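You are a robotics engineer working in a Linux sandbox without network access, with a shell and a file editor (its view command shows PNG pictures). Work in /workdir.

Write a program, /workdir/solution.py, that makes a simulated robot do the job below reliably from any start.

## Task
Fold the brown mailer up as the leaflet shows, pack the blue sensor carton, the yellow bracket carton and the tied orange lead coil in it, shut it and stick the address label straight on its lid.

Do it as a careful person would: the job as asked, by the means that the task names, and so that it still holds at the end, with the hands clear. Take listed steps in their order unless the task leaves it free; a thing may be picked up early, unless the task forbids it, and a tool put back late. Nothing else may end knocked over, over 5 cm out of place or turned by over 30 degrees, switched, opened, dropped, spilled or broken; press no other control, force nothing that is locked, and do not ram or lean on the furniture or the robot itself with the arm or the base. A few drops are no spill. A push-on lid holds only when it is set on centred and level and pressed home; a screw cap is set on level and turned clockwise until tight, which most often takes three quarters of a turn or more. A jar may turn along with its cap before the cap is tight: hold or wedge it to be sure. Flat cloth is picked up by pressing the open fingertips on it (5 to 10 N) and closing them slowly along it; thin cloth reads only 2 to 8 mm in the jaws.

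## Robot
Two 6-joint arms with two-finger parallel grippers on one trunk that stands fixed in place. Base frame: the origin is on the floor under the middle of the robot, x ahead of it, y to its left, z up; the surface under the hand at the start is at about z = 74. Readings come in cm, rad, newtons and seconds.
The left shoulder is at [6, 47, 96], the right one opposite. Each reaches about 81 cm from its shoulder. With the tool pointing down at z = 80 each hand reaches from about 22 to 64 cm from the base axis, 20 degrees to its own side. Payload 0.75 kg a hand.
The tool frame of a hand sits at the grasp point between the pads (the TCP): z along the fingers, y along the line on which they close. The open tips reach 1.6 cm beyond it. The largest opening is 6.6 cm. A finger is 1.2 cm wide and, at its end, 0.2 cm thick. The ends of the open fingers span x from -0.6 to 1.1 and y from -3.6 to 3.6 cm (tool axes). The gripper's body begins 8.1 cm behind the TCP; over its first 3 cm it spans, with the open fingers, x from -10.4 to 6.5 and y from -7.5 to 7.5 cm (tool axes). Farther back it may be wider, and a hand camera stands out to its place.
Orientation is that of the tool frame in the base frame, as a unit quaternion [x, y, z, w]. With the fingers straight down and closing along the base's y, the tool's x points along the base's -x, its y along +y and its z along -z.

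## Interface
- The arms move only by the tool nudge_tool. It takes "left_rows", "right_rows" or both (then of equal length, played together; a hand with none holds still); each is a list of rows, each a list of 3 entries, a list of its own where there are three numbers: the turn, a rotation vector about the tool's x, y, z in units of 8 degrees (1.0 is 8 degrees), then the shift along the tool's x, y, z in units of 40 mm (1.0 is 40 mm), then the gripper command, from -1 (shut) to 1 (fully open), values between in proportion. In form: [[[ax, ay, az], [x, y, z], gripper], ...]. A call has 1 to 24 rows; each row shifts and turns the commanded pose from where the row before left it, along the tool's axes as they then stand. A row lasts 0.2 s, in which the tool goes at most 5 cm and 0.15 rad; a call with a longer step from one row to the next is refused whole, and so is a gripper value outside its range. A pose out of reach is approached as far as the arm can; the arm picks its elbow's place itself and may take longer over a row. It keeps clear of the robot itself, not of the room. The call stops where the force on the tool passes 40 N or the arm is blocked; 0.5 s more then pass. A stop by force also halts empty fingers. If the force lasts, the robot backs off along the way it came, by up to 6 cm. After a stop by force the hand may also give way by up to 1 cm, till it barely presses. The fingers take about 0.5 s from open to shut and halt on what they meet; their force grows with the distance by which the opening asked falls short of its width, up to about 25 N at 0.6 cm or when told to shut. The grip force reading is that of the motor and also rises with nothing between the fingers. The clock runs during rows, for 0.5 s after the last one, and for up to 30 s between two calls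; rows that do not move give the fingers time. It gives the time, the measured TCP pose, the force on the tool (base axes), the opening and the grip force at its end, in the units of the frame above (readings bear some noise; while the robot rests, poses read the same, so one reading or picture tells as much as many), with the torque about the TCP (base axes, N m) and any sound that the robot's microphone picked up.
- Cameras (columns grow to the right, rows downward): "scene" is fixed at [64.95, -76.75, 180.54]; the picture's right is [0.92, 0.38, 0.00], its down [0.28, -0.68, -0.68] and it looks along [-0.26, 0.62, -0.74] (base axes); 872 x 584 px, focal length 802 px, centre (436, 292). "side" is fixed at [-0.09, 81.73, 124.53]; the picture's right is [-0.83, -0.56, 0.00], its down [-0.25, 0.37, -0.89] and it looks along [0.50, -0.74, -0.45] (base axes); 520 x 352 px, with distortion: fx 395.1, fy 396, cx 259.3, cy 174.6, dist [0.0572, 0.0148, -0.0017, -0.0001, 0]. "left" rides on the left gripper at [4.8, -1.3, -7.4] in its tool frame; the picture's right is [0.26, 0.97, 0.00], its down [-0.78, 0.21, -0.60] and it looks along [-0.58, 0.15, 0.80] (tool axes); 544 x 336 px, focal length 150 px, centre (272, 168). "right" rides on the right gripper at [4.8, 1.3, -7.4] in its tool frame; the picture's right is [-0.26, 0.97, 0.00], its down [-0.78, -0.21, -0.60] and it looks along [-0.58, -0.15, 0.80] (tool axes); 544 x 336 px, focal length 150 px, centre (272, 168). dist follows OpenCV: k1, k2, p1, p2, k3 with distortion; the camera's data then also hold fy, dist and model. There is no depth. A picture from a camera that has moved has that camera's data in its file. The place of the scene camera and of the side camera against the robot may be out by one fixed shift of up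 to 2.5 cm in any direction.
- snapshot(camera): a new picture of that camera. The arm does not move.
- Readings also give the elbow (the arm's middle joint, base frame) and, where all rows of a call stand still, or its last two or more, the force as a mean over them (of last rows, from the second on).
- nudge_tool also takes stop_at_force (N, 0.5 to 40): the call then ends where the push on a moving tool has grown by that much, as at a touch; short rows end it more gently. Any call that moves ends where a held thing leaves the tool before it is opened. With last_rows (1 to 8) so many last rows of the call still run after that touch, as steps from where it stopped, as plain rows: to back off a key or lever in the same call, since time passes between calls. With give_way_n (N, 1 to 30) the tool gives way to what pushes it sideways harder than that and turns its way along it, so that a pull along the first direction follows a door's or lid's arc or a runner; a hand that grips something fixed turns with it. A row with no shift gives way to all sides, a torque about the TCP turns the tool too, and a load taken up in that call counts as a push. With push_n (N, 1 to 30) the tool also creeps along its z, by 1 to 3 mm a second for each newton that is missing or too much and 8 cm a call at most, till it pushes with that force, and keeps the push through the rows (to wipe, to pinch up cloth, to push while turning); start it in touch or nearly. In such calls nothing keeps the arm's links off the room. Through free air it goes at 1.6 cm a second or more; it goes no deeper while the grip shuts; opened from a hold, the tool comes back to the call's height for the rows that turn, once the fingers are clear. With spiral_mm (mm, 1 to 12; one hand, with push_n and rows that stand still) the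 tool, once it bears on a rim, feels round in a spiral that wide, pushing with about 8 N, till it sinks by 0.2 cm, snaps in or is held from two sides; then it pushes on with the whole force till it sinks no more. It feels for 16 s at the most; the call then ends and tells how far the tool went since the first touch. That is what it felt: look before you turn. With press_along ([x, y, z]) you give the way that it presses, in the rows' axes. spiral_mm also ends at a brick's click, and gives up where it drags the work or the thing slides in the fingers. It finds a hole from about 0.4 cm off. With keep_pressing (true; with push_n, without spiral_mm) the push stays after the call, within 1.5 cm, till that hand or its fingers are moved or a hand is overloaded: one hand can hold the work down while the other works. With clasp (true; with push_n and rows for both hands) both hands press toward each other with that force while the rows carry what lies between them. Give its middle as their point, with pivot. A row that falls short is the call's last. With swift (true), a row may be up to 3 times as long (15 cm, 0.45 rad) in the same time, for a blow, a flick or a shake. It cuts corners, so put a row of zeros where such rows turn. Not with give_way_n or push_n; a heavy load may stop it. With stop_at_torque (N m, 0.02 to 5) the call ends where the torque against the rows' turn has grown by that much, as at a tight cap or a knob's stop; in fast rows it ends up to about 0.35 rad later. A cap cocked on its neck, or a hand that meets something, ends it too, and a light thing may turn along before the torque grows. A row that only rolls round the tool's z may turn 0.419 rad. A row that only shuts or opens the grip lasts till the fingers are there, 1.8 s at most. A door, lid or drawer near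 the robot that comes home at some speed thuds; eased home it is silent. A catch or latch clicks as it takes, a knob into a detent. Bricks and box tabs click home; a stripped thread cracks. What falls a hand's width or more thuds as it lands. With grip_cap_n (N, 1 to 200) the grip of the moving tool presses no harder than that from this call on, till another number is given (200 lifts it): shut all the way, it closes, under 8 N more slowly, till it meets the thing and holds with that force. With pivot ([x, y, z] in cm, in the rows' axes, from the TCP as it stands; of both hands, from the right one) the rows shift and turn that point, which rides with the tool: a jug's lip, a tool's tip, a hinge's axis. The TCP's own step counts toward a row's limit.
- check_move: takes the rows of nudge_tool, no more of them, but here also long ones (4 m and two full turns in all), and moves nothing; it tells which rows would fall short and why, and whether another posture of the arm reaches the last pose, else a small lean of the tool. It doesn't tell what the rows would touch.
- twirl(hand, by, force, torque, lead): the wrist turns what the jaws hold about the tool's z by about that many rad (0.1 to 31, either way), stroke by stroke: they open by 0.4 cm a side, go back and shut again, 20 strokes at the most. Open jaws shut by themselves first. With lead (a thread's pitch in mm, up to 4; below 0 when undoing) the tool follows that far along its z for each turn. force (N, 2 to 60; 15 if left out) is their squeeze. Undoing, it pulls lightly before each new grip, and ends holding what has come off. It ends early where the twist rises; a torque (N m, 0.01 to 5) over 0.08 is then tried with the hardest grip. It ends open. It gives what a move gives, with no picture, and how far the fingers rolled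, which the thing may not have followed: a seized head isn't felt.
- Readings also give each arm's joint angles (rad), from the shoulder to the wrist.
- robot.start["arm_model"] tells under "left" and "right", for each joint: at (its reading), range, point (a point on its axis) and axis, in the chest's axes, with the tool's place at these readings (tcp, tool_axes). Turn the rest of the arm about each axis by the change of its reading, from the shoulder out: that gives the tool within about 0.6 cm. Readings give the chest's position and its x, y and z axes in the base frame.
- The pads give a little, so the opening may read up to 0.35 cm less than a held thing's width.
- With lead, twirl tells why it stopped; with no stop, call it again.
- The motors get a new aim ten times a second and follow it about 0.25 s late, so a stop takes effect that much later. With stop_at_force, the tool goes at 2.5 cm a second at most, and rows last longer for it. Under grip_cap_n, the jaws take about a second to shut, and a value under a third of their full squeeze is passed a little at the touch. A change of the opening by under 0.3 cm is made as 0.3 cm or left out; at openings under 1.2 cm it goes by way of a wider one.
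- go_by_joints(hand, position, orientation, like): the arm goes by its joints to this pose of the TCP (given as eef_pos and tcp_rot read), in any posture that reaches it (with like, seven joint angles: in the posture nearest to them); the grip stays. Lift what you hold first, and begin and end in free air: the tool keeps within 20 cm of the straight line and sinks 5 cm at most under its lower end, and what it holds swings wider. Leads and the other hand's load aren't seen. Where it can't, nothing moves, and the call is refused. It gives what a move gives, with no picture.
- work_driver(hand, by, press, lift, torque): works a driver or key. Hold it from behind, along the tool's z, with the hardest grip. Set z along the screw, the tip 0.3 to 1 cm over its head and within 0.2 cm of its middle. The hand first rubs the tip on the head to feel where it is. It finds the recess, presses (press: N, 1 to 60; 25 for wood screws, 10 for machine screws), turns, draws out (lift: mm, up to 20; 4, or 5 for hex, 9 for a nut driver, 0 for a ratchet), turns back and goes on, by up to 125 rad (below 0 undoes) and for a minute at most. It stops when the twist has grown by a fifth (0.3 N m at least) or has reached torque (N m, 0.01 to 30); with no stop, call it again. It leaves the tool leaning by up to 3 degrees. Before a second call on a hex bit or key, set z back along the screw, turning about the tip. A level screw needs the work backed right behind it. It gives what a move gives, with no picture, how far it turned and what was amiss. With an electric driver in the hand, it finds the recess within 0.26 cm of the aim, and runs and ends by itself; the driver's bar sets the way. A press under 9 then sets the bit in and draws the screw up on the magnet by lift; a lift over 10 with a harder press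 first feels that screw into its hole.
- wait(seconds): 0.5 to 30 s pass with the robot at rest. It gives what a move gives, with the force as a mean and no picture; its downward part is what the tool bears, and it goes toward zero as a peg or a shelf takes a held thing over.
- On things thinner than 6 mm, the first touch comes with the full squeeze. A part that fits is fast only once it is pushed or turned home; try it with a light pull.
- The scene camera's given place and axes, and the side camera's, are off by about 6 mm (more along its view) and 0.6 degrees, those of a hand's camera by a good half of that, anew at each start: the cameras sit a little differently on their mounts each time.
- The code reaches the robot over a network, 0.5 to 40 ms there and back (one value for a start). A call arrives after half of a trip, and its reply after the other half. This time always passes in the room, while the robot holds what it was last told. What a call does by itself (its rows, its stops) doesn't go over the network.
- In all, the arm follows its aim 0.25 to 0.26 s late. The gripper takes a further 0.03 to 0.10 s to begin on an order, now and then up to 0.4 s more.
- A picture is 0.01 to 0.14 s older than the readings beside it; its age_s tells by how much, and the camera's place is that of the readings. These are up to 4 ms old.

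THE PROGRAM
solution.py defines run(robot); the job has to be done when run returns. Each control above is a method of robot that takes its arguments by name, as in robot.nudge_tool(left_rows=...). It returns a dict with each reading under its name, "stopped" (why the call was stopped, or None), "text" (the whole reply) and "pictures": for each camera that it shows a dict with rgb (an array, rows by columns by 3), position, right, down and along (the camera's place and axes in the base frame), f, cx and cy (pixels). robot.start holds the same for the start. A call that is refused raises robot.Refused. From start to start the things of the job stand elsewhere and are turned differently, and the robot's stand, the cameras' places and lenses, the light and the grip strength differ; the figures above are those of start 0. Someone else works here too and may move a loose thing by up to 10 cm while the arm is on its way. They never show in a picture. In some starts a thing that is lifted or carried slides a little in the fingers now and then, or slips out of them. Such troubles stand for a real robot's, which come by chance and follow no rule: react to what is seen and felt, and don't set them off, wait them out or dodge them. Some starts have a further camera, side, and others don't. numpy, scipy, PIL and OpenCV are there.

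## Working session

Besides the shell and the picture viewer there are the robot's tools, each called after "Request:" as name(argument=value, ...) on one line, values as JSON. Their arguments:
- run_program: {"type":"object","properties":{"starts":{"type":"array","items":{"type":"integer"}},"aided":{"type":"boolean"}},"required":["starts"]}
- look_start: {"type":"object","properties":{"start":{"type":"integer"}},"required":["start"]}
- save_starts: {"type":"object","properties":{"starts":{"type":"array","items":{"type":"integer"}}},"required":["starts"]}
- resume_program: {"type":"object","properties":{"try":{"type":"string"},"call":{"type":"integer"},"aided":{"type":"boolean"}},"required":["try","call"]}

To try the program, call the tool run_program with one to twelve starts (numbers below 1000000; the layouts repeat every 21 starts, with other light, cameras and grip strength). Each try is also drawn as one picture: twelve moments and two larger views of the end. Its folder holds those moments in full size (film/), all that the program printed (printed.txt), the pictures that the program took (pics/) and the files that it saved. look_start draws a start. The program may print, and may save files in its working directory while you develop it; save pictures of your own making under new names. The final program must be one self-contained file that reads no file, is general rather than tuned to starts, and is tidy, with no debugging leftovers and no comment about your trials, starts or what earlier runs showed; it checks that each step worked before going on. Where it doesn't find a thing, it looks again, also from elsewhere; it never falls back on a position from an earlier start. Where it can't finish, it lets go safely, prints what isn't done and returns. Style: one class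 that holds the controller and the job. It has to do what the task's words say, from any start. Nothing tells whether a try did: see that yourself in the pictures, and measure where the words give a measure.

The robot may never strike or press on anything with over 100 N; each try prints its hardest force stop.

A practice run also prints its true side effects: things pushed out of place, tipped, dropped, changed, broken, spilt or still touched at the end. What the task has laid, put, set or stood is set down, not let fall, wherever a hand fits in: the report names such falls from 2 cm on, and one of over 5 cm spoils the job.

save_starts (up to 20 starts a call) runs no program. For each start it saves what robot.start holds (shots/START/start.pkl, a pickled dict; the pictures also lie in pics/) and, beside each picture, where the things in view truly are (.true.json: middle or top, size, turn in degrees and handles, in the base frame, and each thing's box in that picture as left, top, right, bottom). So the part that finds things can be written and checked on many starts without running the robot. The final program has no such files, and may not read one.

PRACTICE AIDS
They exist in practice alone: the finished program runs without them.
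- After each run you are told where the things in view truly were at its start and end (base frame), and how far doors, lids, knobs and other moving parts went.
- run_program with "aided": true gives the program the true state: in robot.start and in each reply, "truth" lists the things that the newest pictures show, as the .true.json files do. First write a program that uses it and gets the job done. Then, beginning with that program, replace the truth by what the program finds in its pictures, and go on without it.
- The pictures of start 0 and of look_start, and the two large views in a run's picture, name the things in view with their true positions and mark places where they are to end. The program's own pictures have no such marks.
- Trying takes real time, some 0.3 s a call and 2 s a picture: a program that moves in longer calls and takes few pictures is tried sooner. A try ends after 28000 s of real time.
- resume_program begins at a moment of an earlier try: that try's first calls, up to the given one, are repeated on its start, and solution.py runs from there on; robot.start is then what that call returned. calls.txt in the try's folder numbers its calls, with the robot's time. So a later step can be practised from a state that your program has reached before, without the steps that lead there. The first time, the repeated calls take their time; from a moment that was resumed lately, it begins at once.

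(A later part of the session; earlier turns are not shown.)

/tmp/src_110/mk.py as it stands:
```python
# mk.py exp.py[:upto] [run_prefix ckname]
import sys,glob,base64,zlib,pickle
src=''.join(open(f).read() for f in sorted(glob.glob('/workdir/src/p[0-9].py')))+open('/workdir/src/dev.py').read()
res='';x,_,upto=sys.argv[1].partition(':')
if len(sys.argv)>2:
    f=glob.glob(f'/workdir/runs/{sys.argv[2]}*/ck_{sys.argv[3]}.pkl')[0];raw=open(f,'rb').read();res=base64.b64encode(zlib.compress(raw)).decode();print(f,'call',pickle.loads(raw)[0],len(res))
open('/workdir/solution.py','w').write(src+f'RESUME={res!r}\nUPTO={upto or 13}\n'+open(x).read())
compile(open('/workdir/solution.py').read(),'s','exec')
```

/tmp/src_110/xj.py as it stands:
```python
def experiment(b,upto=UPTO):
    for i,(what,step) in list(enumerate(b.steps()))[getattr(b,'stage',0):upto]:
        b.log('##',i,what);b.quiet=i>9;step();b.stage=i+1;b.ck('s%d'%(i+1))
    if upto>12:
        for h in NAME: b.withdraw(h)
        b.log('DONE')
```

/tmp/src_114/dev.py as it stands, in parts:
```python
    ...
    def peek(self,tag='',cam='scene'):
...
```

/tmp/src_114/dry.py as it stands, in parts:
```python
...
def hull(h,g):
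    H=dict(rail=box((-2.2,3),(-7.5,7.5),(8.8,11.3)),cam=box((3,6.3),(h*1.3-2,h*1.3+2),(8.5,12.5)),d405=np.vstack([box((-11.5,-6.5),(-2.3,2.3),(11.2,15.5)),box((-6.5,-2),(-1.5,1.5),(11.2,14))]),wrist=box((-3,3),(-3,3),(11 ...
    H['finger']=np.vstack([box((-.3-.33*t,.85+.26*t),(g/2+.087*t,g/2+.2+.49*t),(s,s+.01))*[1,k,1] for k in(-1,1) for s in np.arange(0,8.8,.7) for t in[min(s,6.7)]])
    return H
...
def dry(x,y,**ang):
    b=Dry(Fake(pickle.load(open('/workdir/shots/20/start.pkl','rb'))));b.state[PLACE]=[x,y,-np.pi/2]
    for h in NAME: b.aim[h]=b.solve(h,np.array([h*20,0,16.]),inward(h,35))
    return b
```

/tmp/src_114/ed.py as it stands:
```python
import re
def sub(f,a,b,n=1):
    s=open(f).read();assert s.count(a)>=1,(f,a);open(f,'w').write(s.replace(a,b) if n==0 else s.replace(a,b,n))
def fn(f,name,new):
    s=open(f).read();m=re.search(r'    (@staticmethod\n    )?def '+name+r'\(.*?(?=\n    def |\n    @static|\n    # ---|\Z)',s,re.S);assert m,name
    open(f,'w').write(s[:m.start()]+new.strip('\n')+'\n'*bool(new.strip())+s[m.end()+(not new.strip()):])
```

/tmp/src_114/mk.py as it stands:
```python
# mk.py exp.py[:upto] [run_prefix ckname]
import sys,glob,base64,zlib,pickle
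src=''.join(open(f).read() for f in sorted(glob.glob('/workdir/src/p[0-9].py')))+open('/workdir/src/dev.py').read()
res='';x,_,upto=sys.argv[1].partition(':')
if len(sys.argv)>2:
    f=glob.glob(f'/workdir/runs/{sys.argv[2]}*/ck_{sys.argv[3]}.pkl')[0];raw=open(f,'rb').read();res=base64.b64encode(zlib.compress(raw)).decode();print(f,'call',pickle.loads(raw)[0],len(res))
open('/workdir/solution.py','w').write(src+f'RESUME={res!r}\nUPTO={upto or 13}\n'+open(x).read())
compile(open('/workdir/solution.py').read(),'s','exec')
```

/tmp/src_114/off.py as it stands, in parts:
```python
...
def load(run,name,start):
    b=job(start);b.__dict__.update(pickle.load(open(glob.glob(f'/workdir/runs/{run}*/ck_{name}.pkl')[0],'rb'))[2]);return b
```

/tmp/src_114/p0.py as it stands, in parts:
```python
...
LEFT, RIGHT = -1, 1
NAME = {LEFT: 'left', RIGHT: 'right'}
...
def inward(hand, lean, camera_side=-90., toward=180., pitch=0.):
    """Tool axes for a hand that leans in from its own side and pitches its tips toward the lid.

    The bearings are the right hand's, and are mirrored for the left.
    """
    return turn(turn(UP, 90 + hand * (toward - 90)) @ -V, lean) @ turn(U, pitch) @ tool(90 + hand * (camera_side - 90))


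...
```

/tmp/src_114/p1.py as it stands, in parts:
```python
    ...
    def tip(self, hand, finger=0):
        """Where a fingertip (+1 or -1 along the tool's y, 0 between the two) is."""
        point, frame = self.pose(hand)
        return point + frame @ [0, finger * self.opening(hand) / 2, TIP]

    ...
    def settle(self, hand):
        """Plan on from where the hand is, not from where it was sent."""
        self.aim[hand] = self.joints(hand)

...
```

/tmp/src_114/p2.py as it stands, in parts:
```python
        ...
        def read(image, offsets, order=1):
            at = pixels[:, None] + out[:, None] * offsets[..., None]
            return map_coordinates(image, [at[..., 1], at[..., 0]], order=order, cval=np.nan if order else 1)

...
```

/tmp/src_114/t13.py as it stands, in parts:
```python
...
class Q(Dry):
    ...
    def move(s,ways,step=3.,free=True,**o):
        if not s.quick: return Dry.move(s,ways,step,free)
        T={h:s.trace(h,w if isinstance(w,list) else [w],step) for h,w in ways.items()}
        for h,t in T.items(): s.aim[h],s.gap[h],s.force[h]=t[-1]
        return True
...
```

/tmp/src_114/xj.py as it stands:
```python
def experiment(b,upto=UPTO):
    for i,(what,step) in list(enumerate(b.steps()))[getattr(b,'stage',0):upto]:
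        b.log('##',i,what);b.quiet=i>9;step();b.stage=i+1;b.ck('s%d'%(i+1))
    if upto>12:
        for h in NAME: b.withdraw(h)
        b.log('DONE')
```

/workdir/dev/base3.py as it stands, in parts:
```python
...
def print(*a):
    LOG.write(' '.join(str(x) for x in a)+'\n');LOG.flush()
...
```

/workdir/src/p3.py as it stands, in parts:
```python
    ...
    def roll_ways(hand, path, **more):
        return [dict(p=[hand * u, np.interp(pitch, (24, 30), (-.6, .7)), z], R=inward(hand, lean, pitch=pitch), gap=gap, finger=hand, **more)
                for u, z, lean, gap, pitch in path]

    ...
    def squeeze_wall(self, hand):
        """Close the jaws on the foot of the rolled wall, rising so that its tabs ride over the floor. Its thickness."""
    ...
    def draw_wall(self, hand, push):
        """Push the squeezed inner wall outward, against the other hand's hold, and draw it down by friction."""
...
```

Request:
resume_program(try="114_start56", call=209, aided=true)

```text
start 56: the program ran to its end; ended at 527 s after 77 calls; force stops 0; side effects: none; picture: runs/116_start56/film.png
truly, at the start (base frame, cm): brown mailer middle [36.5, 6.1, 74.1], turned -99.0 degrees; blue sensor carton middle [53.2, 41.8, 74.9], turned -97.0 degrees; brown mailer inside top [36.9, 6.0, 74.3], turned -99.0 degrees; yellow bracket carton middle [58.0, 26.7, 74.9], turned -71.0 degrees; tied orange lead coil middle [40.7, 35.4, 74.8], turned -57.0 degrees; address label middle [42.0, -38.3, 81.5], turned -86.0 degrees; brown mailer left inner wall middle [39.4, 24.5, 74.1], turned to 0.0 degrees (shut 90.0, open 0.0); brown mailer left wall top middle [38.9, 21.4, 74.1], turned to 0.0 degrees (shut 90.0, open 0.0); brown mailer right front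 ear middle [26.5, -4.0, 74.1], turned to -0.0 degrees (shut 90.0, open 0.0); brown mailer right outer wall middle [34.7, -6.0, 74.1], turned to -0.0 degrees (shut 90.0, open 0.0); brown mailer right wall top middle [34.2, -9.2, 74.1], turned to 0.0 degrees (shut 90.0, open 0.0); brown mailer left outer wall middle [38.4, 18.2, 74.1], turned to -0.0 degrees (shut 90.0, open 0.0); brown mailer front wall middle [28.1, 7.4, 74.1], turned to 0.0 degrees (shut 90.0, open 0.0); brown mailer right inner wall middle [33.7, -12.4, 74.1], turned to 0.0 degrees (shut 90.0, open 0.0); brown mailer left front ear middle [30.0, 18.7, 74.1], turned to -0.0 degrees (shut 90.0, open 0.0); brown mailer right back ear middle [43.1, -6.6, 74.1], turned to 0.0 degrees (shut 90.0, open 0.0)
truly, at the end (base frame, cm): brown mailer middle [38.9, 2.1, 74.2], turned -89.0 degrees; blue sensor carton middle [53.2, 41.8, 74.9], turned -97.0 degrees; brown mailer inside top [39.3, 2.1, 74.3], turned -89.0 degrees; yellow bracket carton middle [50.5, 52.3, 74.9], turned 71.0 degrees; tied orange lead coil middle [41.0, 48.1, 74.8], turned 85.0 degrees; address label middle [42.0, -38.3, 81.5], turned -86.0 degrees; brown mailer right lid wing middle [44.8, -8.1, 85.5], turned to 0.1 degrees (shut 90.0, open 0.0); brown mailer right wall top middle [39.0, -6.9, 79.9], turned to 94.9 degrees (shut 90.0, open 0.0); brown mailer left lid wing middle [44.5, 12.5, 85.5], turned to 0.0 degrees (shut 90.0, open 0.0); brown mailer right outer wall middle [39.0, -7.2, 77.1], turned to 89.6 degrees (shut 90.0, open 0.0); brown mailer right inner wall middle [39.0, -6.6, 77.0], turned to 85.5 degrees (shut 90.0, open 0.0); brown mailer right front ear middle [35.8, -6.9, 77.0], turned to 89.5 degrees (shut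 90.0, open 0.0); brown mailer right back ear middle [42.2, -6.8, 76.9], turned to 89.5 degrees (shut 90.0, open 0.0); brown mailer left wall top middle [38.7, 11.2, 79.9], turned to 92.7 degrees (shut 90.0, open 0.0); brown mailer left outer wall middle [38.7, 11.5, 77.1], turned to 89.5 degrees (shut 90.0, open 0.0); brown mailer left inner wall middle [38.7, 10.8, 77.1], turned to 86.6 degrees (shut 90.0, open 0.0)
truly, parts that move: brown mailer left inner wall turns from 90 (shut) to 0 (open) degrees: 0 at the start, 0 to 110.3 on the way, 86.6 at the end; brown mailer left wall top turns from 90 (shut) to 0 (open) degrees: 0 at the start, -0.5 to 98.9 on the way, 92.7 at the end; brown mailer right front ear turns from 90 (shut) to 0 (open) degrees: -0 at the start, -0 to 90.1 on the way, 89.5 at the end; brown mailer right outer wall turns from 90 (shut) to 0 (open) degrees: -0 at the start, -0 to 90.5 on the way, 89.6 at the end; brown mailer right wall top turns from 90 (shut) to 0 (open) degrees: 0 at the start, -0.2 to 99.1 on the way, 94.9 at the end; brown mailer left outer wall turns from 90 (shut) to 0 (open) degrees: -0 at the start, -0 to 90.5 on the way, 89.5 at the end; brown mailer front wall turns from 90 (shut) to 0 (open) degrees: 0 at the start, 0 to 89.8 on the way, 89.2 at the end; brown mailer right inner wall turns from 90 (shut) to 0 (open) degrees: 0 at the start, 0 to 109.7 on the way, 85.5 at the end
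```

```bash
cd /workdir; cat runs/116*/log.txt | grep -v "pinch\|under\|rolled\|squeezed" | cut -c1-220
```

```text
## 7 lock the left wall
 look pic44 l ok 205 0.50 [ 43.3   3.9 -91. ] err [0.7 0.4 0. ] front=88(88) back=87(87) fearL=91 bearL=86 fearR=84(88) bearR=84(83)
 #226 pic47  TRUE [42.6, 3.3] -92.0  front=87 fearL=90 bearL=90 outerL=90 ridgeL=70 innerL=110 fearR=88 bearR=83
  227 t=426 drawn l tip [-9.   0.5  1.5] err [-0.2  0.1  0.6] F [13. -7.  8.] gap 1.86 7.5
 #228 pic48  TRUE [42.5, 3.4] -91.0  front=87 fearL=90 bearL=90 outerL=90 ridgeL=78 innerL=102 fearR=88 bearR=83
   SOUND 230 ['click, click']
  231 t=437 drawn l tip [-9.4  1.   1.6] err [-0.6  0.2  0.6] F [16. -5. 10.] gap 1.83 8.4
 #232 pic49  TRUE [42.3, 3.7] -89.0  front=87 fearL=90 bearL=90 outerL=90 ridgeL=80 innerL=100 fearR=88 bearR=83
 look pic51 l ok 241 0.25 [ 42.7   4.1 -90. ] err [0.6 0.7 0. ] front=88 back=89 fearL=90(90) bearL=90(90) outerL=90(90) ridgeL=80(80) innerL=99(99) fearR=83 bearR=85(83)
 look pic51 r ok 300 0.50 [ 42.7   4.  -90. ] err [0.6 0.6 0. ] front=88 back=88 fearL=90(90) bearL=90(90) outerL=90(90) ridgeL=80(80) innerL=99(99) fearR=84 bearR=86(83)
  242 t=454 land l tip [-7.4  0.9  6.1] err [ 0.  -0.1  0.2] F [-2. -4.  3.] gap 6.57 0.1
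  243 t=455 borne l tip [-7.2  1.   5.9] err [ 0.2  0.1 -0.4] F [-5. -6. 28.] gap 6.12 0.1
 #244 pic52  TRUE [42.2, 3.3] -90.0  front=88 back=88 fearL=90 bearL=90 outerL=90 ridgeL=94 innerL=86
 look pic53 l ok 247 0.25 [ 42.6   4.  -90. ] err [0.5 0.6 0. ] front=88 back=89 fearL=90(90) bearL=90(90) outerL=90(90) ridgeL=93(93) innerL=87(86) fearR=84 bearR=86(83)
== ck s8 246 t=457
## 8 lock the right wall
 look pic54 r ok 330 0.75 [ 39.1  11.1 -88. ] err [0.1 0.5 1. ] front=90(90) back=88(88) fearL=90(90) bearL=90(90) outerL=90(90) ridgeL=93(93) innerL=87(86) fearR=85 bearR=87
 #263 pic57  TRUE [39.0, 10.9] -88.0  front=88 fearL=90 outerL=90 ridgeL=93 innerL=87 fearR=90 bearR=90 outerR=90 ridgeR=70 innerR=110
  264 t=489 drawn r tip [9.6 0.6 1.2] err [0.7 0.2 0.2] F [-10.  -6.   7.] gap 1.77 6.4
 #265 pic58  TRUE [38.8, 10.3] -90.0  front=88 fearL=90 outerL=90 ridgeL=93 innerL=87 fearR=90 bearR=90 outerR=90 ridgeR=79 innerR=102
   SOUND 267 ['click, click']
  268 t=500 drawn r tip [9.9 0.7 1.3] err [ 0.6 -0.2  0.4] F [-14.  -6.   7.] gap 1.8 7.4
 #269 pic59  TRUE [38.5, 10.0] -92.0  front=88 fearL=90 outerL=90 ridgeL=93 innerL=87 fearR=90 bearR=90 outerR=90 ridgeR=81 innerR=99
 look pic61 l ok 361 0.75 [ 39.3   2.7 -89.6] err [ 0.4  0.5 -0.6] front=90 back=89 fearL=90(90) bearL=90 outerL=90(90) ridgeL=93(93) innerL=87(87) fearR=90(90) bearR=90 outerR=90(90) ridgeR=80(81) innerR=99(98)
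 look pic61 r ok 305 0.50 [ 39.5   2.7 -89.2] err [ 0.6  0.5 -0.2] front=90 back=89 fearL=90(90) bearL=90 outerL=90(90) ridgeL=93(93) innerL=87(87) fearR=90(90) bearR=90 outerR=90(90) ridgeR=80(81) innerR=99(98)
  282 t=523 land r tip [7.4 1.  6.1] err [-0.1  0.   0.2] F [ 2. -3.  2.] gap 6.6 0.1
  283 t=524 borne r tip [7.2 1.1 5.9] err [-0.2  0.1 -0.4] F [ 6. -5. 26.] gap 6.18 0.1
 #284 pic62  TRUE [39.0, 2.3] -89.0  front=89 back=89 fearR=90 bearR=90 outerR=90 ridgeR=94 innerR=86
 look pic63 r ok 377 0.50 [ 39.4   2.5 -88.4] err [0.5 0.4 0.6] front=90 back=89 fearL=90 bearL=90 outerL=90(90) ridgeL=93(93) innerL=87(87) fearR=90(90) bearR=90(90) outerR=90(90) ridgeR=93(95) innerR=87(86)
== ck s9 286 t=527
end t=527 calls 286
```

```bash
cd /workdir/src; cat > t23.py <<'E'
exec(open('/workdir/src/dry.py').read())
def recs(d):
    f=open(d+'/rec.pkl','rb')
    try:
        while 1: yield pickle.load(f)
    except EOFError: pass
def cl(o,h,g=None):
    R=Rotation.from_quat(o[NAME[h]+'_tcp_rot']).as_matrix();p=np.array(o[NAME[h]+'_eef_pos'])
    return {k:p+v@R.T for k,v in hull(h,o[NAME[h]+'_finger_gap']).items()},p,R
def clear(o):
    A,B=cl(o,LEFT)[0],cl(o,RIGHT)[0]
    return min((cKDTree(a).query(b)[0].min().round(1),ka,kb) for ka,a in A.items() for kb,b in B.items())
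if __name__=='__main__':
  for run,a,z in (('115',262,273),('116',262,274)):
    for n,name,kw,o in recs(glob.glob(f'/workdir/runs/{run}*')[0]):
        if a<=n<=z and 'left_eef_pos' in o:
            _,p,R=cl(o,RIGHT);print(run,n,name,p,R[:,2],cl(o,LEFT)[1],cl(o,LEFT)[2][:,2],clear(o),o['stopped'] and o['stopped'][:30])
E
python3 t23.py
```

```text
115 262 nudge_tool [38.63  1.81 77.46] [ 0.55 -0.09 -0.83] [33.16 16.79 79.06] [ 0.01 -0.29 -0.96] (np.float64(3.1), 'cam', 'rail') None
115 263 nudge_tool [39.04  2.29 78.09] [ 0.55 -0.1  -0.83] [33.11 16.96 79.06] [ 0.01 -0.29 -0.96] (np.float64(2.5), 'cam', 'rail') None
115 264 nudge_tool [39.06  1.22 77.39] [ 0.54 -0.13 -0.83] [33.39 16.6  79.07] [ 0.01 -0.29 -0.96] (np.float64(3.3), 'cam', 'rail') None
115 266 nudge_tool [39.33  1.26 77.38] [ 0.55 -0.13 -0.83] [33.05 16.58 79.05] [ 0.01 -0.29 -0.96] (np.float64(3.3), 'cam', 'rail') None
115 267 nudge_tool [38.27  2.78 80.91] [ 0.54 -0.13 -0.83] [32.96 16.67 79.05] [ 0.01 -0.28 -0.96] (np.float64(1.1), 'cam', 'rail') None
115 269 nudge_tool [36.87  4.11 80.61] [ 0.55 -0.09 -0.83] [32.27 15.99 79.03] [ 0.   -0.29 -0.96] (np.float64(0.2), 'cam', 'rail') None
115 270 nudge_tool [35.18  2.83 80.84] [ 0.52 -0.16 -0.84] [31.45 15.42 79.07] [-0.01 -0.29 -0.96] (np.float64(0.2), 'cam', 'rail') stopped in row 5 (right hand):
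115 271 nudge_tool [35.24  2.83 80.67] [ 0.52 -0.16 -0.84] [31.4  15.56 78.89] [-0.01 -0.28 -0.96] (np.float64(0.2), 'cam', 'rail') None
115 272 nudge_tool [34.24  2.03 83.44] [ 0.47 -0.23 -0.85] [31.58 14.73 79.61] [ 0.01 -0.31 -0.95] (np.float64(0.2), 'cam', 'rail') stopped in row 6 (right hand):
115 273 nudge_tool [34.27  2.01 83.02] [ 0.47 -0.24 -0.85] [31.53 15.06 79.13] [-0.   -0.3  -0.96] (np.float64(0.1), 'cam', 'rail') None
116 262 nudge_tool [38.66  2.52 78.12] [ 0.55 -0.06 -0.83] [33.33 17.18 79.08] [ 0.01 -0.28 -0.96] (np.float64(2.6), 'cam', 'rail') None
116 264 nudge_tool [38.93  1.53 77.24] [ 0.54 -0.09 -0.83] [33.35 16.78 79.08] [ 0.01 -0.29 -0.96] (np.float64(3.5), 'cam', 'rail') None
116 266 nudge_tool [38.82  1.59 77.26] [ 0.54 -0.09 -0.84] [33.25 16.8  79.08] [ 0.01 -0.29 -0.96] (np.float64(3.4), 'cam', 'rail') None
116 267 nudge_tool [39.25  2.17 77.94] [ 0.54 -0.1  -0.83] [33.08 16.98 79.06] [ 0.01 -0.28 -0.96] (np.float64(2.7), 'cam', 'rail') None
116 268 nudge_tool [39.09  1.25 77.42] [ 0.53 -0.14 -0.84] [33.25 16.76 79.08] [ 0.01 -0.29 -0.96] (np.float64(3.4), 'cam', 'rail') None
116 270 nudge_tool [38.99  1.3  77.44] [ 0.53 -0.14 -0.84] [33.16 16.77 79.08] [ 0.01 -0.28 -0.96] (np.float64(3.4), 'cam', 'rail') None
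116 271 nudge_tool [38.99  1.41 77.45] [ 0.53 -0.13 -0.84] [33.1  16.8  79.07] [ 0.01 -0.29 -0.96] (np.float64(3.3), 'cam', 'rail') None
116 272 nudge_tool [33.19  2.89 88.29] [ 0.54 -0.13 -0.83] [33.07 16.82 79.07] [ 0.01 -0.29 -0.96] (np.float64(4.2), 'cam', 'rail') None
116 273 nudge_tool [ 33.71 -22.42  95.17] [ 0.01  0.27 -0.96] [32.99 16.85 79.08] [ 0.01 -0.28 -0.96] (np.float64(32.1), 'cam', 'finger') None
116 274 nudge_tool [ 33.6  -22.42  95.19] [ 0.    0.28 -0.96] [32.93 16.85 79.11] [ 0.01 -0.28 -0.96] (np.float64(32.1), 'cam', 'finger') None
```

```bash
cd /workdir; for f in $(grep -l " ridge [lr] tip" runs/*/log.txt); do echo $f; grep -B2 -A2 " ridge [lr] tip" $f | grep "SOUND\| ridge [lr] tip\|!!!" | cut -c1-150; done | tail -50; for f in runs/{08,09,1}*/log.txt; do awk '/## [78]/{if(s)print s; s=""; on=1} /## 9/{if(s)print s; s=""; on=0} on&&/squeezed/{s=s"S"} on&&/drawn/{s=s"D"} on&&/SOUND/{s=s"c"} on&&/ ridge [lr]/{s=s"R"} END{if(s)print s}' $f; done | sort | uniq -c
```

```text
runs/072_start15/log.txt
  248 t=472 ridge l tip [-7.5  0.4  6.6] err [ 0.7 -0.4  0.6] F [ 4.  1. 20.] gap 0.0 21.2
  288 t=552 ridge l tip [-9.1  0.3  4.1] err [-1.1 -0.4 -1.9] F [-2.  1.  5.] gap 0.89 30.0
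!!! stopped in row 4 (left hand): the force on the tool passed its limit at 40 N (the readings are from after the stop); the commanded pose is now the
  328 t=626 ridge l tip [-7.7  0.3  4.7] err [ 0.3 -0.4 -1.3] F [-2. -0.  8.] gap 0.0 23.7
runs/072_start19/log.txt
  287 t=526 ridge l tip [-7.9  0.9  6.6] err [0.3 0.2 0.6] F [ 1.  0. 20.] gap 0.0 23.1
  327 t=601 ridge l tip [-7.6  0.9  6.5] err [0.7 0.1 0.4] F [ 4.  3. 18.] gap 0.0 24.8
runs/072_start7/log.txt
  258 t=494 ridge l tip [-7.9  0.8  6.6] err [0.4 0.1 0.6] F [-1. -1. 22.] gap 0.0 26.0
  290 t=543 ridge l tip [-7.3  0.9  6.5] err [0.1 0.2 0.5] F [ 2.  0. 19.] gap 0.0 25.5
  322 t=592 ridge l tip [-7.1  1.   6.5] err [0.5 0.3 0.5] F [ 3.  3. 17.] gap 0.0 25.6
  357 t=645 ridge l tip [-7.9  0.8  6.5] err [0.1 0.1 0.5] F [ 2.  2. 16.] gap 0.0 25.4
runs/078_start0/log.txt
  254 t=467 ridge l tip [-7.8  0.4  6.3] err [ 0.4 -0.3  0.3] F [ 1.  0. 22.] gap 0.0 18.1
  288 t=524 ridge l tip [-8.   0.5  6.4] err [ 0.2 -0.3  0.4] F [ 0.  0. 20.] gap 0.0 19.8
  324 t=579 ridge l tip [-8.2  0.5  6.3] err [ 0.1 -0.2  0.3] F [ 1.  1. 18.] gap 0.0 19.8
  352 t=626 ridge l tip [-8.4  0.4  6.4] err [ 0.1 -0.3  0.3] F [-2. -1. 21.] gap 0.0 17.5
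runs/090_start66/log.txt
  383 t=667 ridge l tip [-6.6  1.2  5.6] err [ 1.1  0.5 -0.4] F [0. 2. 3.] gap 0.0 25.8
  431 t=753 ridge l tip [-5.5  1.3  7.4] err [2.1 0.6 1.4] F [ 1.  1. 11.] gap 0.0 24.1
runs/115_start56/log.txt
  234 t=442 ridge l tip [-8.   0.5  5.5] err [ 0.3 -0.2 -0.5] F [ 5.  4. 16.] gap 0.0 17.3
  267 t=502 ridge r tip [8.5 0.2 4.8] err [-0.1 -0.5 -1.2] F [-4.  4. 14.] gap 0.0 18.1
!!! 270 stopped in row 5 (right hand): the force on the tool passed its limit at 40 N (the readings are from after the stop) (hand on the other arm); 
      1 SDDc
     21 SDc
     35 SDcD
      2 SDcDR
      1 SSSSSSDDRSSDDR
     77 ScD
```

```bash
cd /workdir/src; cat > /tmp/e1.py <<'E'
exec(open('/workdir/src/ed.py').read())
fn('p3.py','press_ridge','')
fn('p3.py','roll_wall','''
    def roll_wall(self, hand, path):
        """Roll a side flap over the ears, and work it down until its tabs click into their slots. Its thickness."""
        self.move({hand: self.roll_ways(hand, path)}, step=1, free=False)
        self.peek('rolled')  #D
        thickness, u = self.squeeze_wall(hand), self.tip(hand)[0]
        for attempt in range(3):
            if self.clicks or not .6 < thickness < 1.2:
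                break
            if attempt:
                self.move({hand: [dict(p=[u, .7, 2.2], F=[0, 0, 0], rows=3), dict(gap=0, rows=3), dict(rows=1)]}, free=False)
            self.draw_wall(hand, 11 + 2 * attempt)
        self.settle(hand)
        self.move({hand: [dict(F=[0, 0, 0], rows=2), dict(gap=4.5, rows=3), dict(p=[u + .8 * hand, -2, 7], R=inward(hand, 8, pitch=27), step=1.5),
                          dict(p=[hand * 12, -4, 12], R=inward(hand, 15, pitch=20))]}, free=False)
        return thickness
''')
E
python3 /tmp/e1.py; tail -45 p3.py; python3 mk.py xj.py; python3 t13.py "[0]" 7-8 | cut -c1-250
```

```text
        """Close the jaws on the foot of the rolled wall, rising so that its tabs ride over the floor. Its thickness."""
        for attempt in range(3):
            ways = self.roll_ways(hand, [(u, z + .3 * attempt * i, *rest) for i, (u, z, *rest) in enumerate(ROLL_SQUEEZE)], rows=2)
            self.move({hand: ways}, free=False)
            self.rep('squeezed', hand)  #D
            self.peek()  #D
            if self.opening(hand) < 1.2:
                break
            self.move({hand: [dict(gap=3.7, finger=-hand, rows=2), *self.roll_ways(hand, ROLL_OVER[-1:])]}, step=1, free=False)
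        return self.opening(hand)

    def draw_wall(self, hand, push):
        """Push the squeezed inner wall outward, against the other hand's hold, and draw it down by friction."""
        self.settle(hand)
        inner, hold = self.tip(hand, hand), self.force[-hand]
        self.move({hand: [dict(p=inner, finger=hand, gap=1.5, F=push * hand * U, rows=3), dict(rows=1),
                          dict(p=[*inner[:2], .9], finger=hand, F=push * (hand * U - .7 * UP), rows=5), dict(rows=2)],
                   -hand: [dict(F=hold - .6 * push * hand * U, rows=3), dict(rows=8)]}, free=False)
        self.rep('drawn', hand)  #D
        self.peek()  #D
        self.settle(hand)
        self.move({hand: dict(F=2 * hand * U, rows=3), -hand: dict(F=hold, rows=3)}, free=False)

    def roll_wall(self, hand, path):
        """Roll a side flap over the ears, and work it down until its tabs click into their slots. Its thickness."""
        self.move({hand: self.roll_ways(hand, path)}, step=1, free=False)
        self.peek('rolled')  #D
        thickness, u = self.squeeze_wall(hand), self.tip(hand)[0]
        for attempt in range(3):
            if self.clicks or not .6 < thickness < 1.2:
                break
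            if attempt:
                self.move({hand: [dict(p=[u, .7, 2.2], F=[0, 0, 0], rows=3), dict(gap=0, rows=3), dict(rows=1)]}, free=False)
            self.draw_wall(hand, 11 + 2 * attempt)
        self.settle(hand)
        self.move({hand: [dict(F=[0, 0, 0], rows=2), dict(gap=4.5, rows=3), dict(p=[u + .8 * hand, -2, 7], R=inward(hand, 8, pitch=27), step=1.5),
                          dict(p=[hand * 12, -4, 12], R=inward(hand, 15, pitch=20))]}, free=False)
        return thickness

    def bear_on_wall(self, hand):
        """Lay one finger flat across the top of a locked side wall, and press it down. True if it met the wall."""
        way = dict(finger=-hand, R=inward(hand, 62), gap=OPEN)
        self.move({hand: [dict(way, p=[hand * 12, 1, 8]), dict(way, p=[hand * 7.5, 1, 7.6], step=.8), dict(rows=2)]}, free=False)
        self.land(hand, [hand * 7.5, 1, 6.3], -hand)
        return self.tip(hand, -hand)[2] > 5.4 and self.go(hand, F=-24 * UP, rows=3, free=False)
move:40<roll_wall:894<roll_wall:29 {'l limit5': 0.5}
move:40<go:391<land:22 {'l finger outerL': -0.1, 'l finger ridgeL': -0.2, 'l finger innerL': 0.0}
move:40<lock_side:1649<<lambda>:1744 {'l finger outerL': -0.1, 'l finger ridgeL': -0.2, 'l finger innerL': 0.0}
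move:40<slide:839<lock_side:1625 {'l rail lid': -0.1}
move:40<get_under:861<lock_side:1629 {'r rail block': 0.3}
move:40<roll_wall:894<roll_wall:29 {'r d405 tuck': 0.5}
move:40<go:391<land:22 {'r finger outerR': 0.1, 'r finger ridgeR': -0.1, 'r finger innerR': -0.1}
move:40<lock_side:1649<<lambda>:1744 {'r finger outerR': 0.1, 'r finger ridgeR': -0.1, 'r finger innerR': -0.1}
0 21.0 62 o[42 48] drag drag drag b[40  8] y[41  3] o[38 -2] (55, 0)
```

```bash
cd /workdir/src; python3 mk.py xj.py; python3 t13.py "range(21)" 2>&1 | grep -c FAIL; rm -rf /tmp/src_117; cp -r /workdir/src /tmp/src_117
```

```text
0
```

Request:
run_program(starts=[67,68,69,70,71,72,81,83,100,102], aided=true)

```text
start 67: the program ran to its end; ended at 877 s after 503 calls; force stops 0; side effects: none; picture: runs/117_start67/film.png
truly, at the start (base frame, cm): brown mailer middle [35.2, -10.3, 74.1], turned -16.0 degrees; blue sensor carton middle [40.1, 26.8, 74.9], turned -122.0 degrees; brown mailer inside top [35.3, -9.9, 74.3], turned -16.0 degrees; yellow bracket carton middle [24.9, 23.8, 74.9], turned 37.0 degrees; tied orange lead coil middle [41.9, 36.5, 74.8], turned 47.0 degrees; address label middle [31.3, -39.9, 81.5], turned -71.0 degrees; brown mailer tuck flap middle [41.9, 13.7, 74.1], turned to -0.0 degrees (shut 90.0, open 0.0); brown mailer lid middle [39.7, 6.0, 74.1], turned to -0.0 degrees (shut 90.0, open 0.0); brown mailer left lid wing middle [29.8, 8.9, 74.1], turned to 0.0 degrees (shut 90.0, open 0.0); brown mailer left outer wall middle [23.4, -7.0, 74.1], turned to -0.0 degrees (shut 90.0, open 0.0); brown mailer right lid wing middle [49.7, 3.3, 74.1], turned to 0.0 degrees (shut 90.0, open 0.0); brown mailer left wall top middle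 [20.3, -6.2, 74.1], turned to -0.0 degrees (shut 90.0, open 0.0); brown mailer left front ear middle [21.9, -15.4, 74.1], turned to -0.0 degrees (shut 90.0, open 0.0); brown mailer left back ear middle [26.4, 0.9, 74.1], turned to 0.0 degrees (shut 90.0, open 0.0); brown mailer left inner wall middle [17.2, -5.3, 74.1], turned to -0.0 degrees (shut 90.0, open 0.0); brown mailer front wall middle [32.9, -18.5, 74.1], turned to 0.0 degrees (shut 90.0, open 0.0)
truly, at the end (base frame, cm): brown mailer middle [39.2, 3.4, 74.1], turned -90.0 degrees; blue sensor carton middle [39.9, 9.1, 75.2], turned 1.0 degrees; brown mailer inside top [39.6, 3.4, 74.3], turned -90.0 degrees; yellow bracket carton middle [40.9, 4.1, 75.2], turned 180.0 degrees; tied orange lead coil middle [37.9, -1.9, 75.1], turned -172.0 degrees; address label middle [39.5, 1.2, 79.9], turned -91.0 degrees; brown mailer left wall top middle [39.1, 12.4, 79.9], turned to 92.9 degrees (shut 90.0, open 0.0); brown mailer right wall top middle [39.3, -5.6, 79.9], turned to 94.8 degrees (shut 90.0, open 0.0); label feeder middle [35.3, -38.5, 77.7], turned -71.0 degrees; brown mailer left front ear middle [35.9, 12.4, 76.9], turned to 89.5 degrees (shut 90.0, open 0.0); brown mailer left outer wall middle [39.1, 12.7, 77.1], turned to 89.5 degrees (shut 90.0, open 0.0); brown mailer left lid wing middle [39.2, 11.6, 77.6], turned to 88.9 degrees (shut 90.0, open 0.0); brown mailer right front ear middle [36.1, -5.7, 76.9], turned to 89.5 degrees (shut 90.0, open 0.0); brown mailer left inner wall middle [39.1, 12.0, 77.1], turned to 86.4 degrees (shut 90.0, open 0.0); brown mailer right outer wall middle [39.3, -6.0, 77.1], turned to 89.6 degrees (shut 90.0, open 0.0); brown mailer right lid wing middle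 [39.3, -4.9, 77.6], turned to 88.0 degrees (shut 90.0, open 0.0)
truly, parts that move: brown mailer tuck flap turns from 90 (shut) to 0 (open) degrees: -0 at the start, -1.1 to 124.3 on the way, 88.2 at the end; brown mailer lid turns from 90 (shut) to 0 (open) degrees: -0 at the start, -1 to 91.4 on the way, 91.4 at the end; brown mailer left lid wing turns from 90 (shut) to 0 (open) degrees: 0 at the start, -0.1 to 93.3 on the way, 88.9 at the end; brown mailer left outer wall turns from 90 (shut) to 0 (open) degrees: -0 at the start, -0.3 to 90.5 on the way, 89.5 at the end; brown mailer right lid wing turns from 90 (shut) to 0 (open) degrees: 0 at the start, 0 to 93.6 on the way, 88 at the end; brown mailer left wall top turns from 90 (shut) to 0 (open) degrees: -0 at the start, -0.5 to 99 on the way, 92.9 at the end; brown mailer left front ear turns from 90 (shut) to 0 (open) degrees: -0 at the start, -44 to 158 on the way, 89.5 at the end; brown mailer left back ear turns from 90 (shut) to 0 (open) degrees: 0 at the start, -73.2 to 144.8 on the way, 89.5 at the end

start 68: the program ran to its end; ended at 865 s after 495 calls; force stops 0; side effects: none; picture: runs/117_start68/film.png
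truly, at the start (base frame, cm): brown mailer middle [40.8, -11.2, 74.1], turned -16.0 degrees; blue sensor carton middle [58.3, 40.4, 74.9], turned -104.0 degrees; brown mailer inside top [40.9, -10.8, 74.3], turned -16.0 degrees; yellow bracket carton middle [45.6, 24.3, 74.9], turned -60.0 degrees; tied orange lead coil middle [56.2, 21.6, 74.8], turned -106.0 degrees; address label middle [47.0, -37.1, 81.5], turned -84.0 degrees; brown mailer left front ear middle [27.5, -16.2, 74.1], turned to -0.0 degrees (shut 90.0, open 0.0); brown mailer left outer wall middle [29.1, -7.9, 74.1], turned to -0.0 degrees (shut 90.0, open 0.0); brown mailer front wall middle [38.5, -19.4, 74.1], turned to 0.0 degrees (shut 90.0, open 0.0); brown mailer left wall top middle [25.9, -7.0, 74.1], turned to -0.0 degrees (shut 90.0, open 0.0); brown mailer left lid wing middle [35.6, 8.0, 74.1], turned to 0.0 degrees (shut 90.0, open 0.0); brown mailer left inner wall middle [22.9, -6.1, 74.1], turned to -0.0 degrees (shut 90.0, open 0.0); brown mailer left back ear middle [32.1, 0.0, 74.1], turned to 0.0 degrees (shut 90.0, open 0.0); brown mailer back wall middle [43.2, -3.0, 74.1], turned to -0.0 degrees (shut 90.0, open 0.0); brown mailer tuck flap middle [47.7, 12.8, 74.1], turned to -0.0 degrees (shut 90.0, open 0.0); brown mailer lid middle [45.5, 5.1, 74.1], turned to -0.0 degrees (shut 90.0, open 0.0)
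truly, at the end (base frame, cm): brown mailer middle [39.6, 2.1, 74.1], turned -90.0 degrees; blue sensor carton middle [40.5, 7.8, 75.2], turned -179.0 degrees; brown mailer inside top [40.0, 2.1, 74.3], turned -90.0 degrees; yellow bracket carton middle [41.5, 3.0, 75.2], turned 1.0 degrees; tied orange lead coil middle [38.5, -3.0, 75.1], turned -98.0 degrees; address label middle [39.8, -0.2, 79.9], turned -90.0 degrees; brown mailer right wall top middle [39.7, -6.9, 79.9], turned to 94.7 degrees (shut 90.0, open 0.0); brown mailer left wall top middle [39.5, 11.2, 79.9], turned to 92.2 degrees (shut 90.0, open 0.0); brown mailer right front ear middle [36.5, -6.9, 76.9], turned to 89.5 degrees (shut 90.0, open 0.0); brown mailer right outer wall middle [39.7, -7.2, 77.1], turned to 89.6 degrees (shut 90.0, open 0.0); brown mailer left front ear middle [36.3, 11.1, 76.9], turned to 89.5 degrees (shut 90.0, open 0.0); brown mailer left outer wall middle [39.5, 11.5, 77.1], turned to 89.5 degrees (shut 90.0, open 0.0); brown mailer right lid wing middle [39.7, -6.1, 77.6], turned to 88.7 degrees (shut 90.0, open 0.0); brown mailer right inner wall middle [39.7, -6.5, 77.0], turned to 84.7 degrees (shut 90.0, open 0.0); brown mailer left lid wing middle [39.6, 10.4, 77.6], turned to 88.9 degrees (shut 90.0, open 0.0); brown mailer left inner wall middle [39.5, 10.8, 77.1], turned to 87.0 degrees (shut 90.0, open 0.0)
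truly, parts that move: brown mailer left front ear turns from 90 (shut) to 0 (open) degrees: -0 at the start, -39.4 to 157.6 on the way, 89.5 at the end; brown mailer left outer wall turns from 90 (shut) to 0 (open) degrees: -0 at the start, -0.2 to 90.4 on the way, 89.5 at the end; brown mailer front wall turns from 90 (shut) to 0 (open) degrees: 0 at the start, 0 to 148.1 on the way, 89.3 at the end; brown mailer left wall top turns from 90 (shut) to 0 (open) degrees: -0 at the start, -0.4 to 99 on the way, 92.2 at the end; brown mailer left lid wing turns from 90 (shut) to 0 (open) degrees: 0 at the start, -0.1 to 93.4 on the way, 88.9 at the end; brown mailer left inner wall turns from 90 (shut) to 0 (open) degrees: -0 at the start, -0 to 110.8 on the way, 87 at the end; brown mailer left back ear turns from 90 (shut) to 0 (open) degrees: 0 at the start, -73.9 to 144.6 on the way, 89.5 at the end; brown mailer back wall turns from 90 (shut) to 0 (open) degrees: -0 at the start, -0.1 to 161.6 on the way, 91.1 at the end

start 69: the program ran to its end; ended at 895 s after 511 calls; force stops 0; side effects: none; picture: runs/117_start69/film.png
truly, at the start (base frame, cm): brown mailer middle [33.7, -5.8, 74.1], turned -97.0 degrees; blue sensor carton middle [43.8, 23.5, 74.9], turned -107.0 degrees; brown mailer inside top [34.1, -5.9, 74.3], turned -97.0 degrees; yellow bracket carton middle [54.9, 23.2, 74.9], turned 51.0 degrees; tied orange lead coil middle [35.3, 25.4, 74.8], turned -4.0 degrees; address label middle [48.7, -37.6, 81.5], turned -74.0 degrees; brown mailer left inner wall middle [36.1, 12.7, 74.1], turned to 0.0 degrees (shut 90.0, open 0.0); brown mailer left wall top middle [35.7, 9.6, 74.1], turned to 0.0 degrees (shut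 90.0, open 0.0); brown mailer left outer wall middle [35.3, 6.3, 74.1], turned to -0.0 degrees (shut 90.0, open 0.0); brown mailer left front ear middle [26.9, 6.7, 74.1], turned to -0.0 degrees (shut 90.0, open 0.0); brown mailer right outer wall middle [32.2, -18.0, 74.1], turned to -0.0 degrees (shut 90.0, open 0.0); brown mailer right wall top middle [31.8, -21.2, 74.1], turned to 0.0 degrees (shut 90.0, open 0.0); brown mailer right front ear middle [23.9, -16.1, 74.1], turned to -0.0 degrees (shut 90.0, open 0.0); brown mailer right inner wall middle [31.4, -24.3, 74.1], turned to 0.0 degrees (shut 90.0, open 0.0); brown mailer right back ear middle [40.6, -18.3, 74.1], turned to 0.0 degrees (shut 90.0, open 0.0); brown mailer left back ear middle [43.6, 4.5, 74.1], turned to 0.0 degrees (shut 90.0, open 0.0)
truly, at the end (base frame, cm): brown mailer middle [40.2, 3.7, 74.1], turned -86.0 degrees; blue sensor carton middle [40.4, 9.5, 75.2], turned 3.0 degrees; brown mailer inside top [40.6, 3.7, 74.3], turned -86.0 degrees; yellow bracket carton middle [41.8, 4.6, 75.2], turned -176.0 degrees; tied orange lead coil middle [39.4, -1.6, 75.1], turned 101.0 degrees; address label middle [40.7, 1.6, 79.9], turned -89.0 degrees; brown mailer left wall top middle [39.5, 12.7, 79.9], turned to 92.1 degrees (shut 90.0, open 0.0); brown mailer right wall top middle [40.9, -5.3, 79.9], turned to 94.0 degrees (shut 90.0, open 0.0); brown mailer left front ear middle [36.4, 12.4, 76.9], turned to 89.5 degrees (shut 90.0, open 0.0); brown mailer left outer wall middle [39.5, 13.0, 77.1], turned to 89.5 degrees (shut 90.0, open 0.0); brown mailer left lid wing middle [39.6, 11.9, 77.6], turned to 88.9 degrees (shut 90.0, open 0.0); brown mailer left inner wall middle [39.6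, 12.3, 77.1], turned to 87.2 degrees (shut 90.0, open 0.0); brown mailer right front ear middle [37.7, -5.5, 76.9], turned to 89.5 degrees (shut 90.0, open 0.0); brown mailer left back ear middle [42.6, 12.9, 76.9], turned to 89.5 degrees (shut 90.0, open 0.0); brown mailer right outer wall middle [40.9, -5.6, 77.1], turned to 89.5 degrees (shut 90.0, open 0.0); brown mailer right lid wing middle [40.9, -4.5, 77.6], turned to 88.9 degrees (shut 90.0, open 0.0)
truly, parts that move: brown mailer left inner wall turns from 90 (shut) to 0 (open) degrees: 0 at the start, 0 to 111.1 on the way, 87.2 at the end; brown mailer left wall top turns from 90 (shut) to 0 (open) degrees: 0 at the start, -0.3 to 98.6 on the way, 92.1 at the end; brown mailer left outer wall turns from 90 (shut) to 0 (open) degrees: -0 at the start, -0.3 to 90.5 on the way, 89.5 at the end; brown mailer left front ear turns from 90 (shut) to 0 (open) degrees: -0 at the start, -41.3 to 149.9 on the way, 89.5 at the end; brown mailer right outer wall turns from 90 (shut) to 0 (open) degrees: -0 at the start, -3.8 to 90.5 on the way, 89.5 at the end; brown mailer right wall top turns from 90 (shut) to 0 (open) degrees: 0 at the start, -0.3 to 99.1 on the way, 94 at the end; brown mailer right front ear turns from 90 (shut) to 0 (open) degrees: -0 at the start, -30 to 149.5 on the way, 89.5 at the end; brown mailer right inner wall turns from 90 (shut) to 0 (open) degrees: 0 at the start, 0 to 109.3 on the way, 85.3 at the end

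start 70: the program ran to its end; ended at 908 s after 512 calls; force stops 0; side effects: none; picture: runs/117_start70/film.png
truly, at the start (base frame, cm): brown mailer middle [37.7, -5.7, 74.1], turned -111.0 degrees; blue sensor carton middle [66.7, 36.6, 74.9], turned 103.0 degrees; brown mailer inside top [38.1, -5.8, 74.3], turned -111.0 degrees; yellow bracket carton middle [36.2, 25.1, 74.9], turned -84.0 degrees; tied orange lead coil middle [58.0, 23.5, 74.8], turned 89.0 degrees; address label middle [51.3, -37.9, 81.5], turned -57.0 degrees; brown mailer left inner wall middle [44.5, 11.7, 74.1], turned to 0.0 degrees (shut 90.0, open 0.0); brown mailer left front ear middle [34.0, 8.1, 74.1], turned to -0.0 degrees (shut 90.0, open 0.0); brown mailer left wall top middle [43.3, 8.7, 74.1], turned to 0.0 degrees (shut 90.0, open 0.0); brown mailer left outer wall middle [42.2, 5.7, 74.1], turned to -0.0 degrees (shut 90.0, open 0.0); brown mailer front wall middle [29.8, -2.6, 74.1], turned to 0.0 degrees (shut 90.0, open 0.0); brown mailer right front ear middle [25.7, -13.3, 74.1], turned to -0.0 degrees (shut 90.0, open 0.0); brown mailer right outer wall middle [33.2, -17.1, 74.1], turned to -0.0 degrees (shut 90.0, open 0.0); brown mailer right wall top middle [32.0, -20.1, 74.1], turned to 0.0 degrees (shut 90.0, open 0.0); brown mailer right inner wall middle [30.9, -23.1, 74.1], turned to 0.0 degrees (shut 90.0, open 0.0); brown mailer left back ear middle [49.7, 1.9, 74.1], turned to 0.0 degrees (shut 90.0, open 0.0)
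truly, at the end (base frame, cm): brown mailer middle [39.7, 2.9, 74.1], turned -87.0 degrees; blue sensor carton middle [40.1, 8.5, 75.2], turned -178.0 degrees; brown mailer inside top [40.1, 2.9, 74.3], turned -87.0 degrees; yellow bracket carton middle [41.5, 4.0, 75.2], turned 2.0 degrees; tied orange lead coil middle [38.5, -1.9, 75.1], turned 166.0 degrees; address label middle [40.0, 0.8, 79.9], turned -88.0 degrees; brown mailer left wall top middle [39.2, 11.9, 79.9], turned to 92.2 degrees (shut 90.0, open 0.0); brown mailer right wall top middle [40.2, -6.1, 79.9], turned to 93.9 degrees (shut 90.0, open 0.0); brown mailer left front ear middle [36.0, 11.7, 76.9], turned to 89.5 degrees (shut 90.0, open 0.0); brown mailer left outer wall middle [39.2, 12.2, 77.1], turned to 89.5 degrees (shut 90.0, open 0.0); brown mailer right front ear middle [37.0, -6.3, 76.9], turned to 89.5 degrees (shut 90.0, open 0.0); brown mailer left lid wing middle [39.3, 11.1, 77.6], turned to 88.9 degrees (shut 90.0, open 0.0); brown mailer left inner wall middle [39.2, 11.5, 77.1], turned to 87.1 degrees (shut 90.0, open 0.0); brown mailer right outer wall middle [40.2, -6.5, 77.1], turned to 89.5 degrees (shut 90.0, open 0.0); brown mailer right lid wing middle [40.2, -5.4, 77.6], turned to 88.9 degrees (shut 90.0, open 0.0); brown mailer right inner wall middle [40.2, -5.8, 77.1], turned to 85.4 degrees (shut 90.0, open 0.0)
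truly, parts that move: brown mailer left inner wall turns from 90 (shut) to 0 (open) degrees: 0 at the start, 0 to 109.3 on the way, 87.1 at the end; brown mailer left front ear turns from 90 (shut) to 0 (open) degrees: -0 at the start, -40.1 to 149 on the way, 89.5 at the end; brown mailer left wall top turns from 90 (shut) to 0 (open) degrees: 0 at the start, -0.4 to 99.1 on the way, 92.2 at the end; brown mailer left outer wall turns from 90 (shut) to 0 (open) degrees: -0 at the start, -0.3 to 90.5 on the way, 89.5 at the end; brown mailer front wall turns from 90 (shut) to 0 (open) degrees: 0 at the start, 0 to 89.9 on the way, 89.3 at the end; brown mailer right front ear turns from 90 (shut) to 0 (open) degrees: -0 at the start, -28.1 to 152.9 on the way, 89.5 at the end; brown mailer right outer wall turns from 90 (shut) to 0 (open) degrees: -0 at the start, -4.2 to 90.5 on the way, 89.5 at the end; brown mailer right wall top turns from 90 (shut) to 0 (open) degrees: 0 at the start, -0.3 to 99.3 on the way, 93.9 at the end

start 71: the program ran to its end; ended at 899 s after 522 calls; force stops 0; side effects: none; picture: runs/117_start71/film.png
truly, at the start (base frame, cm): brown mailer middle [43.7, 4.2, 74.1], turned 131.0 degrees; blue sensor carton middle [34.3, 42.3, 74.9], turned -66.0 degrees; brown mailer inside top [43.4, 3.9, 74.3], turned 131.0 degrees; yellow bracket carton middle [37.7, 27.5, 74.9], turned 40.0 degrees; tied orange lead coil middle [60.7, 24.9, 74.8], turned -113.0 degrees; address label middle [46.5, -34.1, 81.5], turned -91.0 degrees; brown mailer lid middle [30.9, -6.9, 74.1], turned to -0.0 degrees (shut 90.0, open 0.0); brown mailer right lid wing middle [24.0, 0.9, 74.1], turned to 0.0 degrees (shut 90.0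, open 0.0); brown mailer tuck flap middle [24.8, -12.1, 74.1], turned to -0.0 degrees (shut 90.0, open 0.0); brown mailer back wall middle [37.2, -1.4, 74.1], turned to -0.0 degrees (shut 90.0, open 0.0); brown mailer right back ear middle [29.8, 7.4, 74.1], turned to 0.0 degrees (shut 90.0, open 0.0); brown mailer left lid wing middle [37.5, -14.7, 74.1], turned to 0.0 degrees (shut 90.0, open 0.0); brown mailer left back ear middle [44.8, -10.0, 74.1], turned to 0.0 degrees (shut 90.0, open 0.0); brown mailer right outer wall middle [35.7, 13.5, 74.1], turned to -0.0 degrees (shut 90.0, open 0.0); brown mailer right wall top middle [33.6, 15.9, 74.1], turned to 0.0 degrees (shut 90.0, open 0.0); brown mailer right inner wall middle [31.5, 18.3, 74.1], turned to 0.0 degrees (shut 90.0, open 0.0)
truly, at the end (base frame, cm): brown mailer middle [39.3, 4.3, 74.1], turned -87.0 degrees; blue sensor carton middle [39.7, 9.8, 75.2], turned -175.0 degrees; brown mailer inside top [39.7, 4.3, 74.3], turned -87.0 degrees; yellow bracket carton middle [41.1, 5.2, 75.2], turned 179.0 degrees; tied orange lead coil middle [38.1, -0.5, 75.1], turned -45.0 degrees; address label middle [39.8, 2.0, 79.9], turned -89.0 degrees; brown mailer left wall top middle [38.8, 13.3, 79.9], turned to 92.3 degrees (shut 90.0, open 0.0); brown mailer right wall top middle [39.8, -4.7, 79.9], turned to 94.1 degrees (shut 90.0, open 0.0); brown mailer left front ear middle [35.6, 13.1, 76.9], turned to 89.5 degrees (shut 90.0, open 0.0); brown mailer left outer wall middle [38.7, 13.6, 77.1], turned to 89.5 degrees (shut 90.0, open 0.0); brown mailer left lid wing middle [38.9, 12.5, 77.6], turned to 88.9 degrees (shut 90.0, open 0.0); brown mailer left inner wall middle [38.8, 12.9, 77.1],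 turned to 87.0 degrees (shut 90.0, open 0.0); brown mailer right front ear middle [36.6, -4.9, 76.9], turned to 89.5 degrees (shut 90.0, open 0.0); brown mailer left back ear middle [41.9, 13.5, 76.9], turned to 89.5 degrees (shut 90.0, open 0.0); brown mailer right outer wall middle [39.8, -5.1, 77.1], turned to 89.5 degrees (shut 90.0, open 0.0); brown mailer right lid wing middle [39.8, -3.9, 77.6], turned to 88.9 degrees (shut 90.0, open 0.0)
truly, parts that move: brown mailer lid turns from 90 (shut) to 0 (open) degrees: -0 at the start, -1.9 to 91.3 on the way, 91.3 at the end; brown mailer right lid wing turns from 90 (shut) to 0 (open) degrees: 0 at the start, 0 to 97.1 on the way, 88.9 at the end; brown mailer tuck flap turns from 90 (shut) to 0 (open) degrees: -0 at the start, -0.9 to 126.7 on the way, 88.3 at the end; brown mailer back wall turns from 90 (shut) to 0 (open) degrees: -0 at the start, -0 to 161.2 on the way, 91.1 at the end; brown mailer right back ear turns from 90 (shut) to 0 (open) degrees: 0 at the start, -74.7 to 147.5 on the way, 89.5 at the end; brown mailer left lid wing turns from 90 (shut) to 0 (open) degrees: 0 at the start, 0 to 94.2 on the way, 88.9 at the end; brown mailer left back ear turns from 90 (shut) to 0 (open) degrees: 0 at the start, -72.8 to 147.3 on the way, 89.5 at the end; brown mailer right outer wall turns from 90 (shut) to 0 (open) degrees: -0 at the start, -7.5 to 90.5 on the way, 89.5 at the end

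start 72: the program ran to its end; ended at 862 s after 491 calls; force stops 0; side effects: none; picture: runs/117_start72/film.png
truly, at the start (base frame, cm): brown mailer middle [32.3, -4.0, 74.1], turned -114.0 degrees; blue sensor carton middle [31.6, 21.5, 74.9], turned -28.0 degrees; brown mailer inside top [32.6, -4.2, 74.3], turned -114.0 degrees; yellow bracket carton middle [51.6, 22.8, 74.9], turned 116.0 degrees; tied orange lead coil middle [28.8, 35.4, 74.8], turned -8.0 degrees; address label middle [42.0, -32.5, 81.5], turned -91.0 degrees; brown mailer left inner wall middle [39.8, 13.1, 74.1], turned to 0.0 degrees (shut 90.0, open 0.0); brown mailer left wall top middle [38.5, 10.2, 74.1], turned to 0.0 degrees (shut 90.0, open 0.0); brown mailer left outer wall middle [37.2, 7.2, 74.1], turned to -0.0 degrees (shut 90.0, open 0.0); brown mailer left front ear middle [29.2, 9.9, 74.1], turned to -0.0 degrees (shut 90.0, open 0.0); brown mailer left back ear middle [44.6, 3.1, 74.1], turned to 0.0 degrees (shut 90.0, open 0.0); brown mailer front wall middle [24.5, -0.6, 74.1], turned to 0.0 degrees (shut 90.0, open 0.0); brown mailer right outer wall middle [27.3, -15.2, 74.1], turned to -0.0 degrees (shut 90.0, open 0.0); brown mailer right front ear middle [19.9, -11.1, 74.1], turned to -0.0 degrees (shut 90.0, open 0.0); brown mailer right wall top middle [26.0, -18.2, 74.1], turned to 0.0 degrees (shut 90.0, open 0.0); brown mailer back wall middle [40.1, -7.5, 74.1], turned to -0.0 degrees (shut 90.0, open 0.0)
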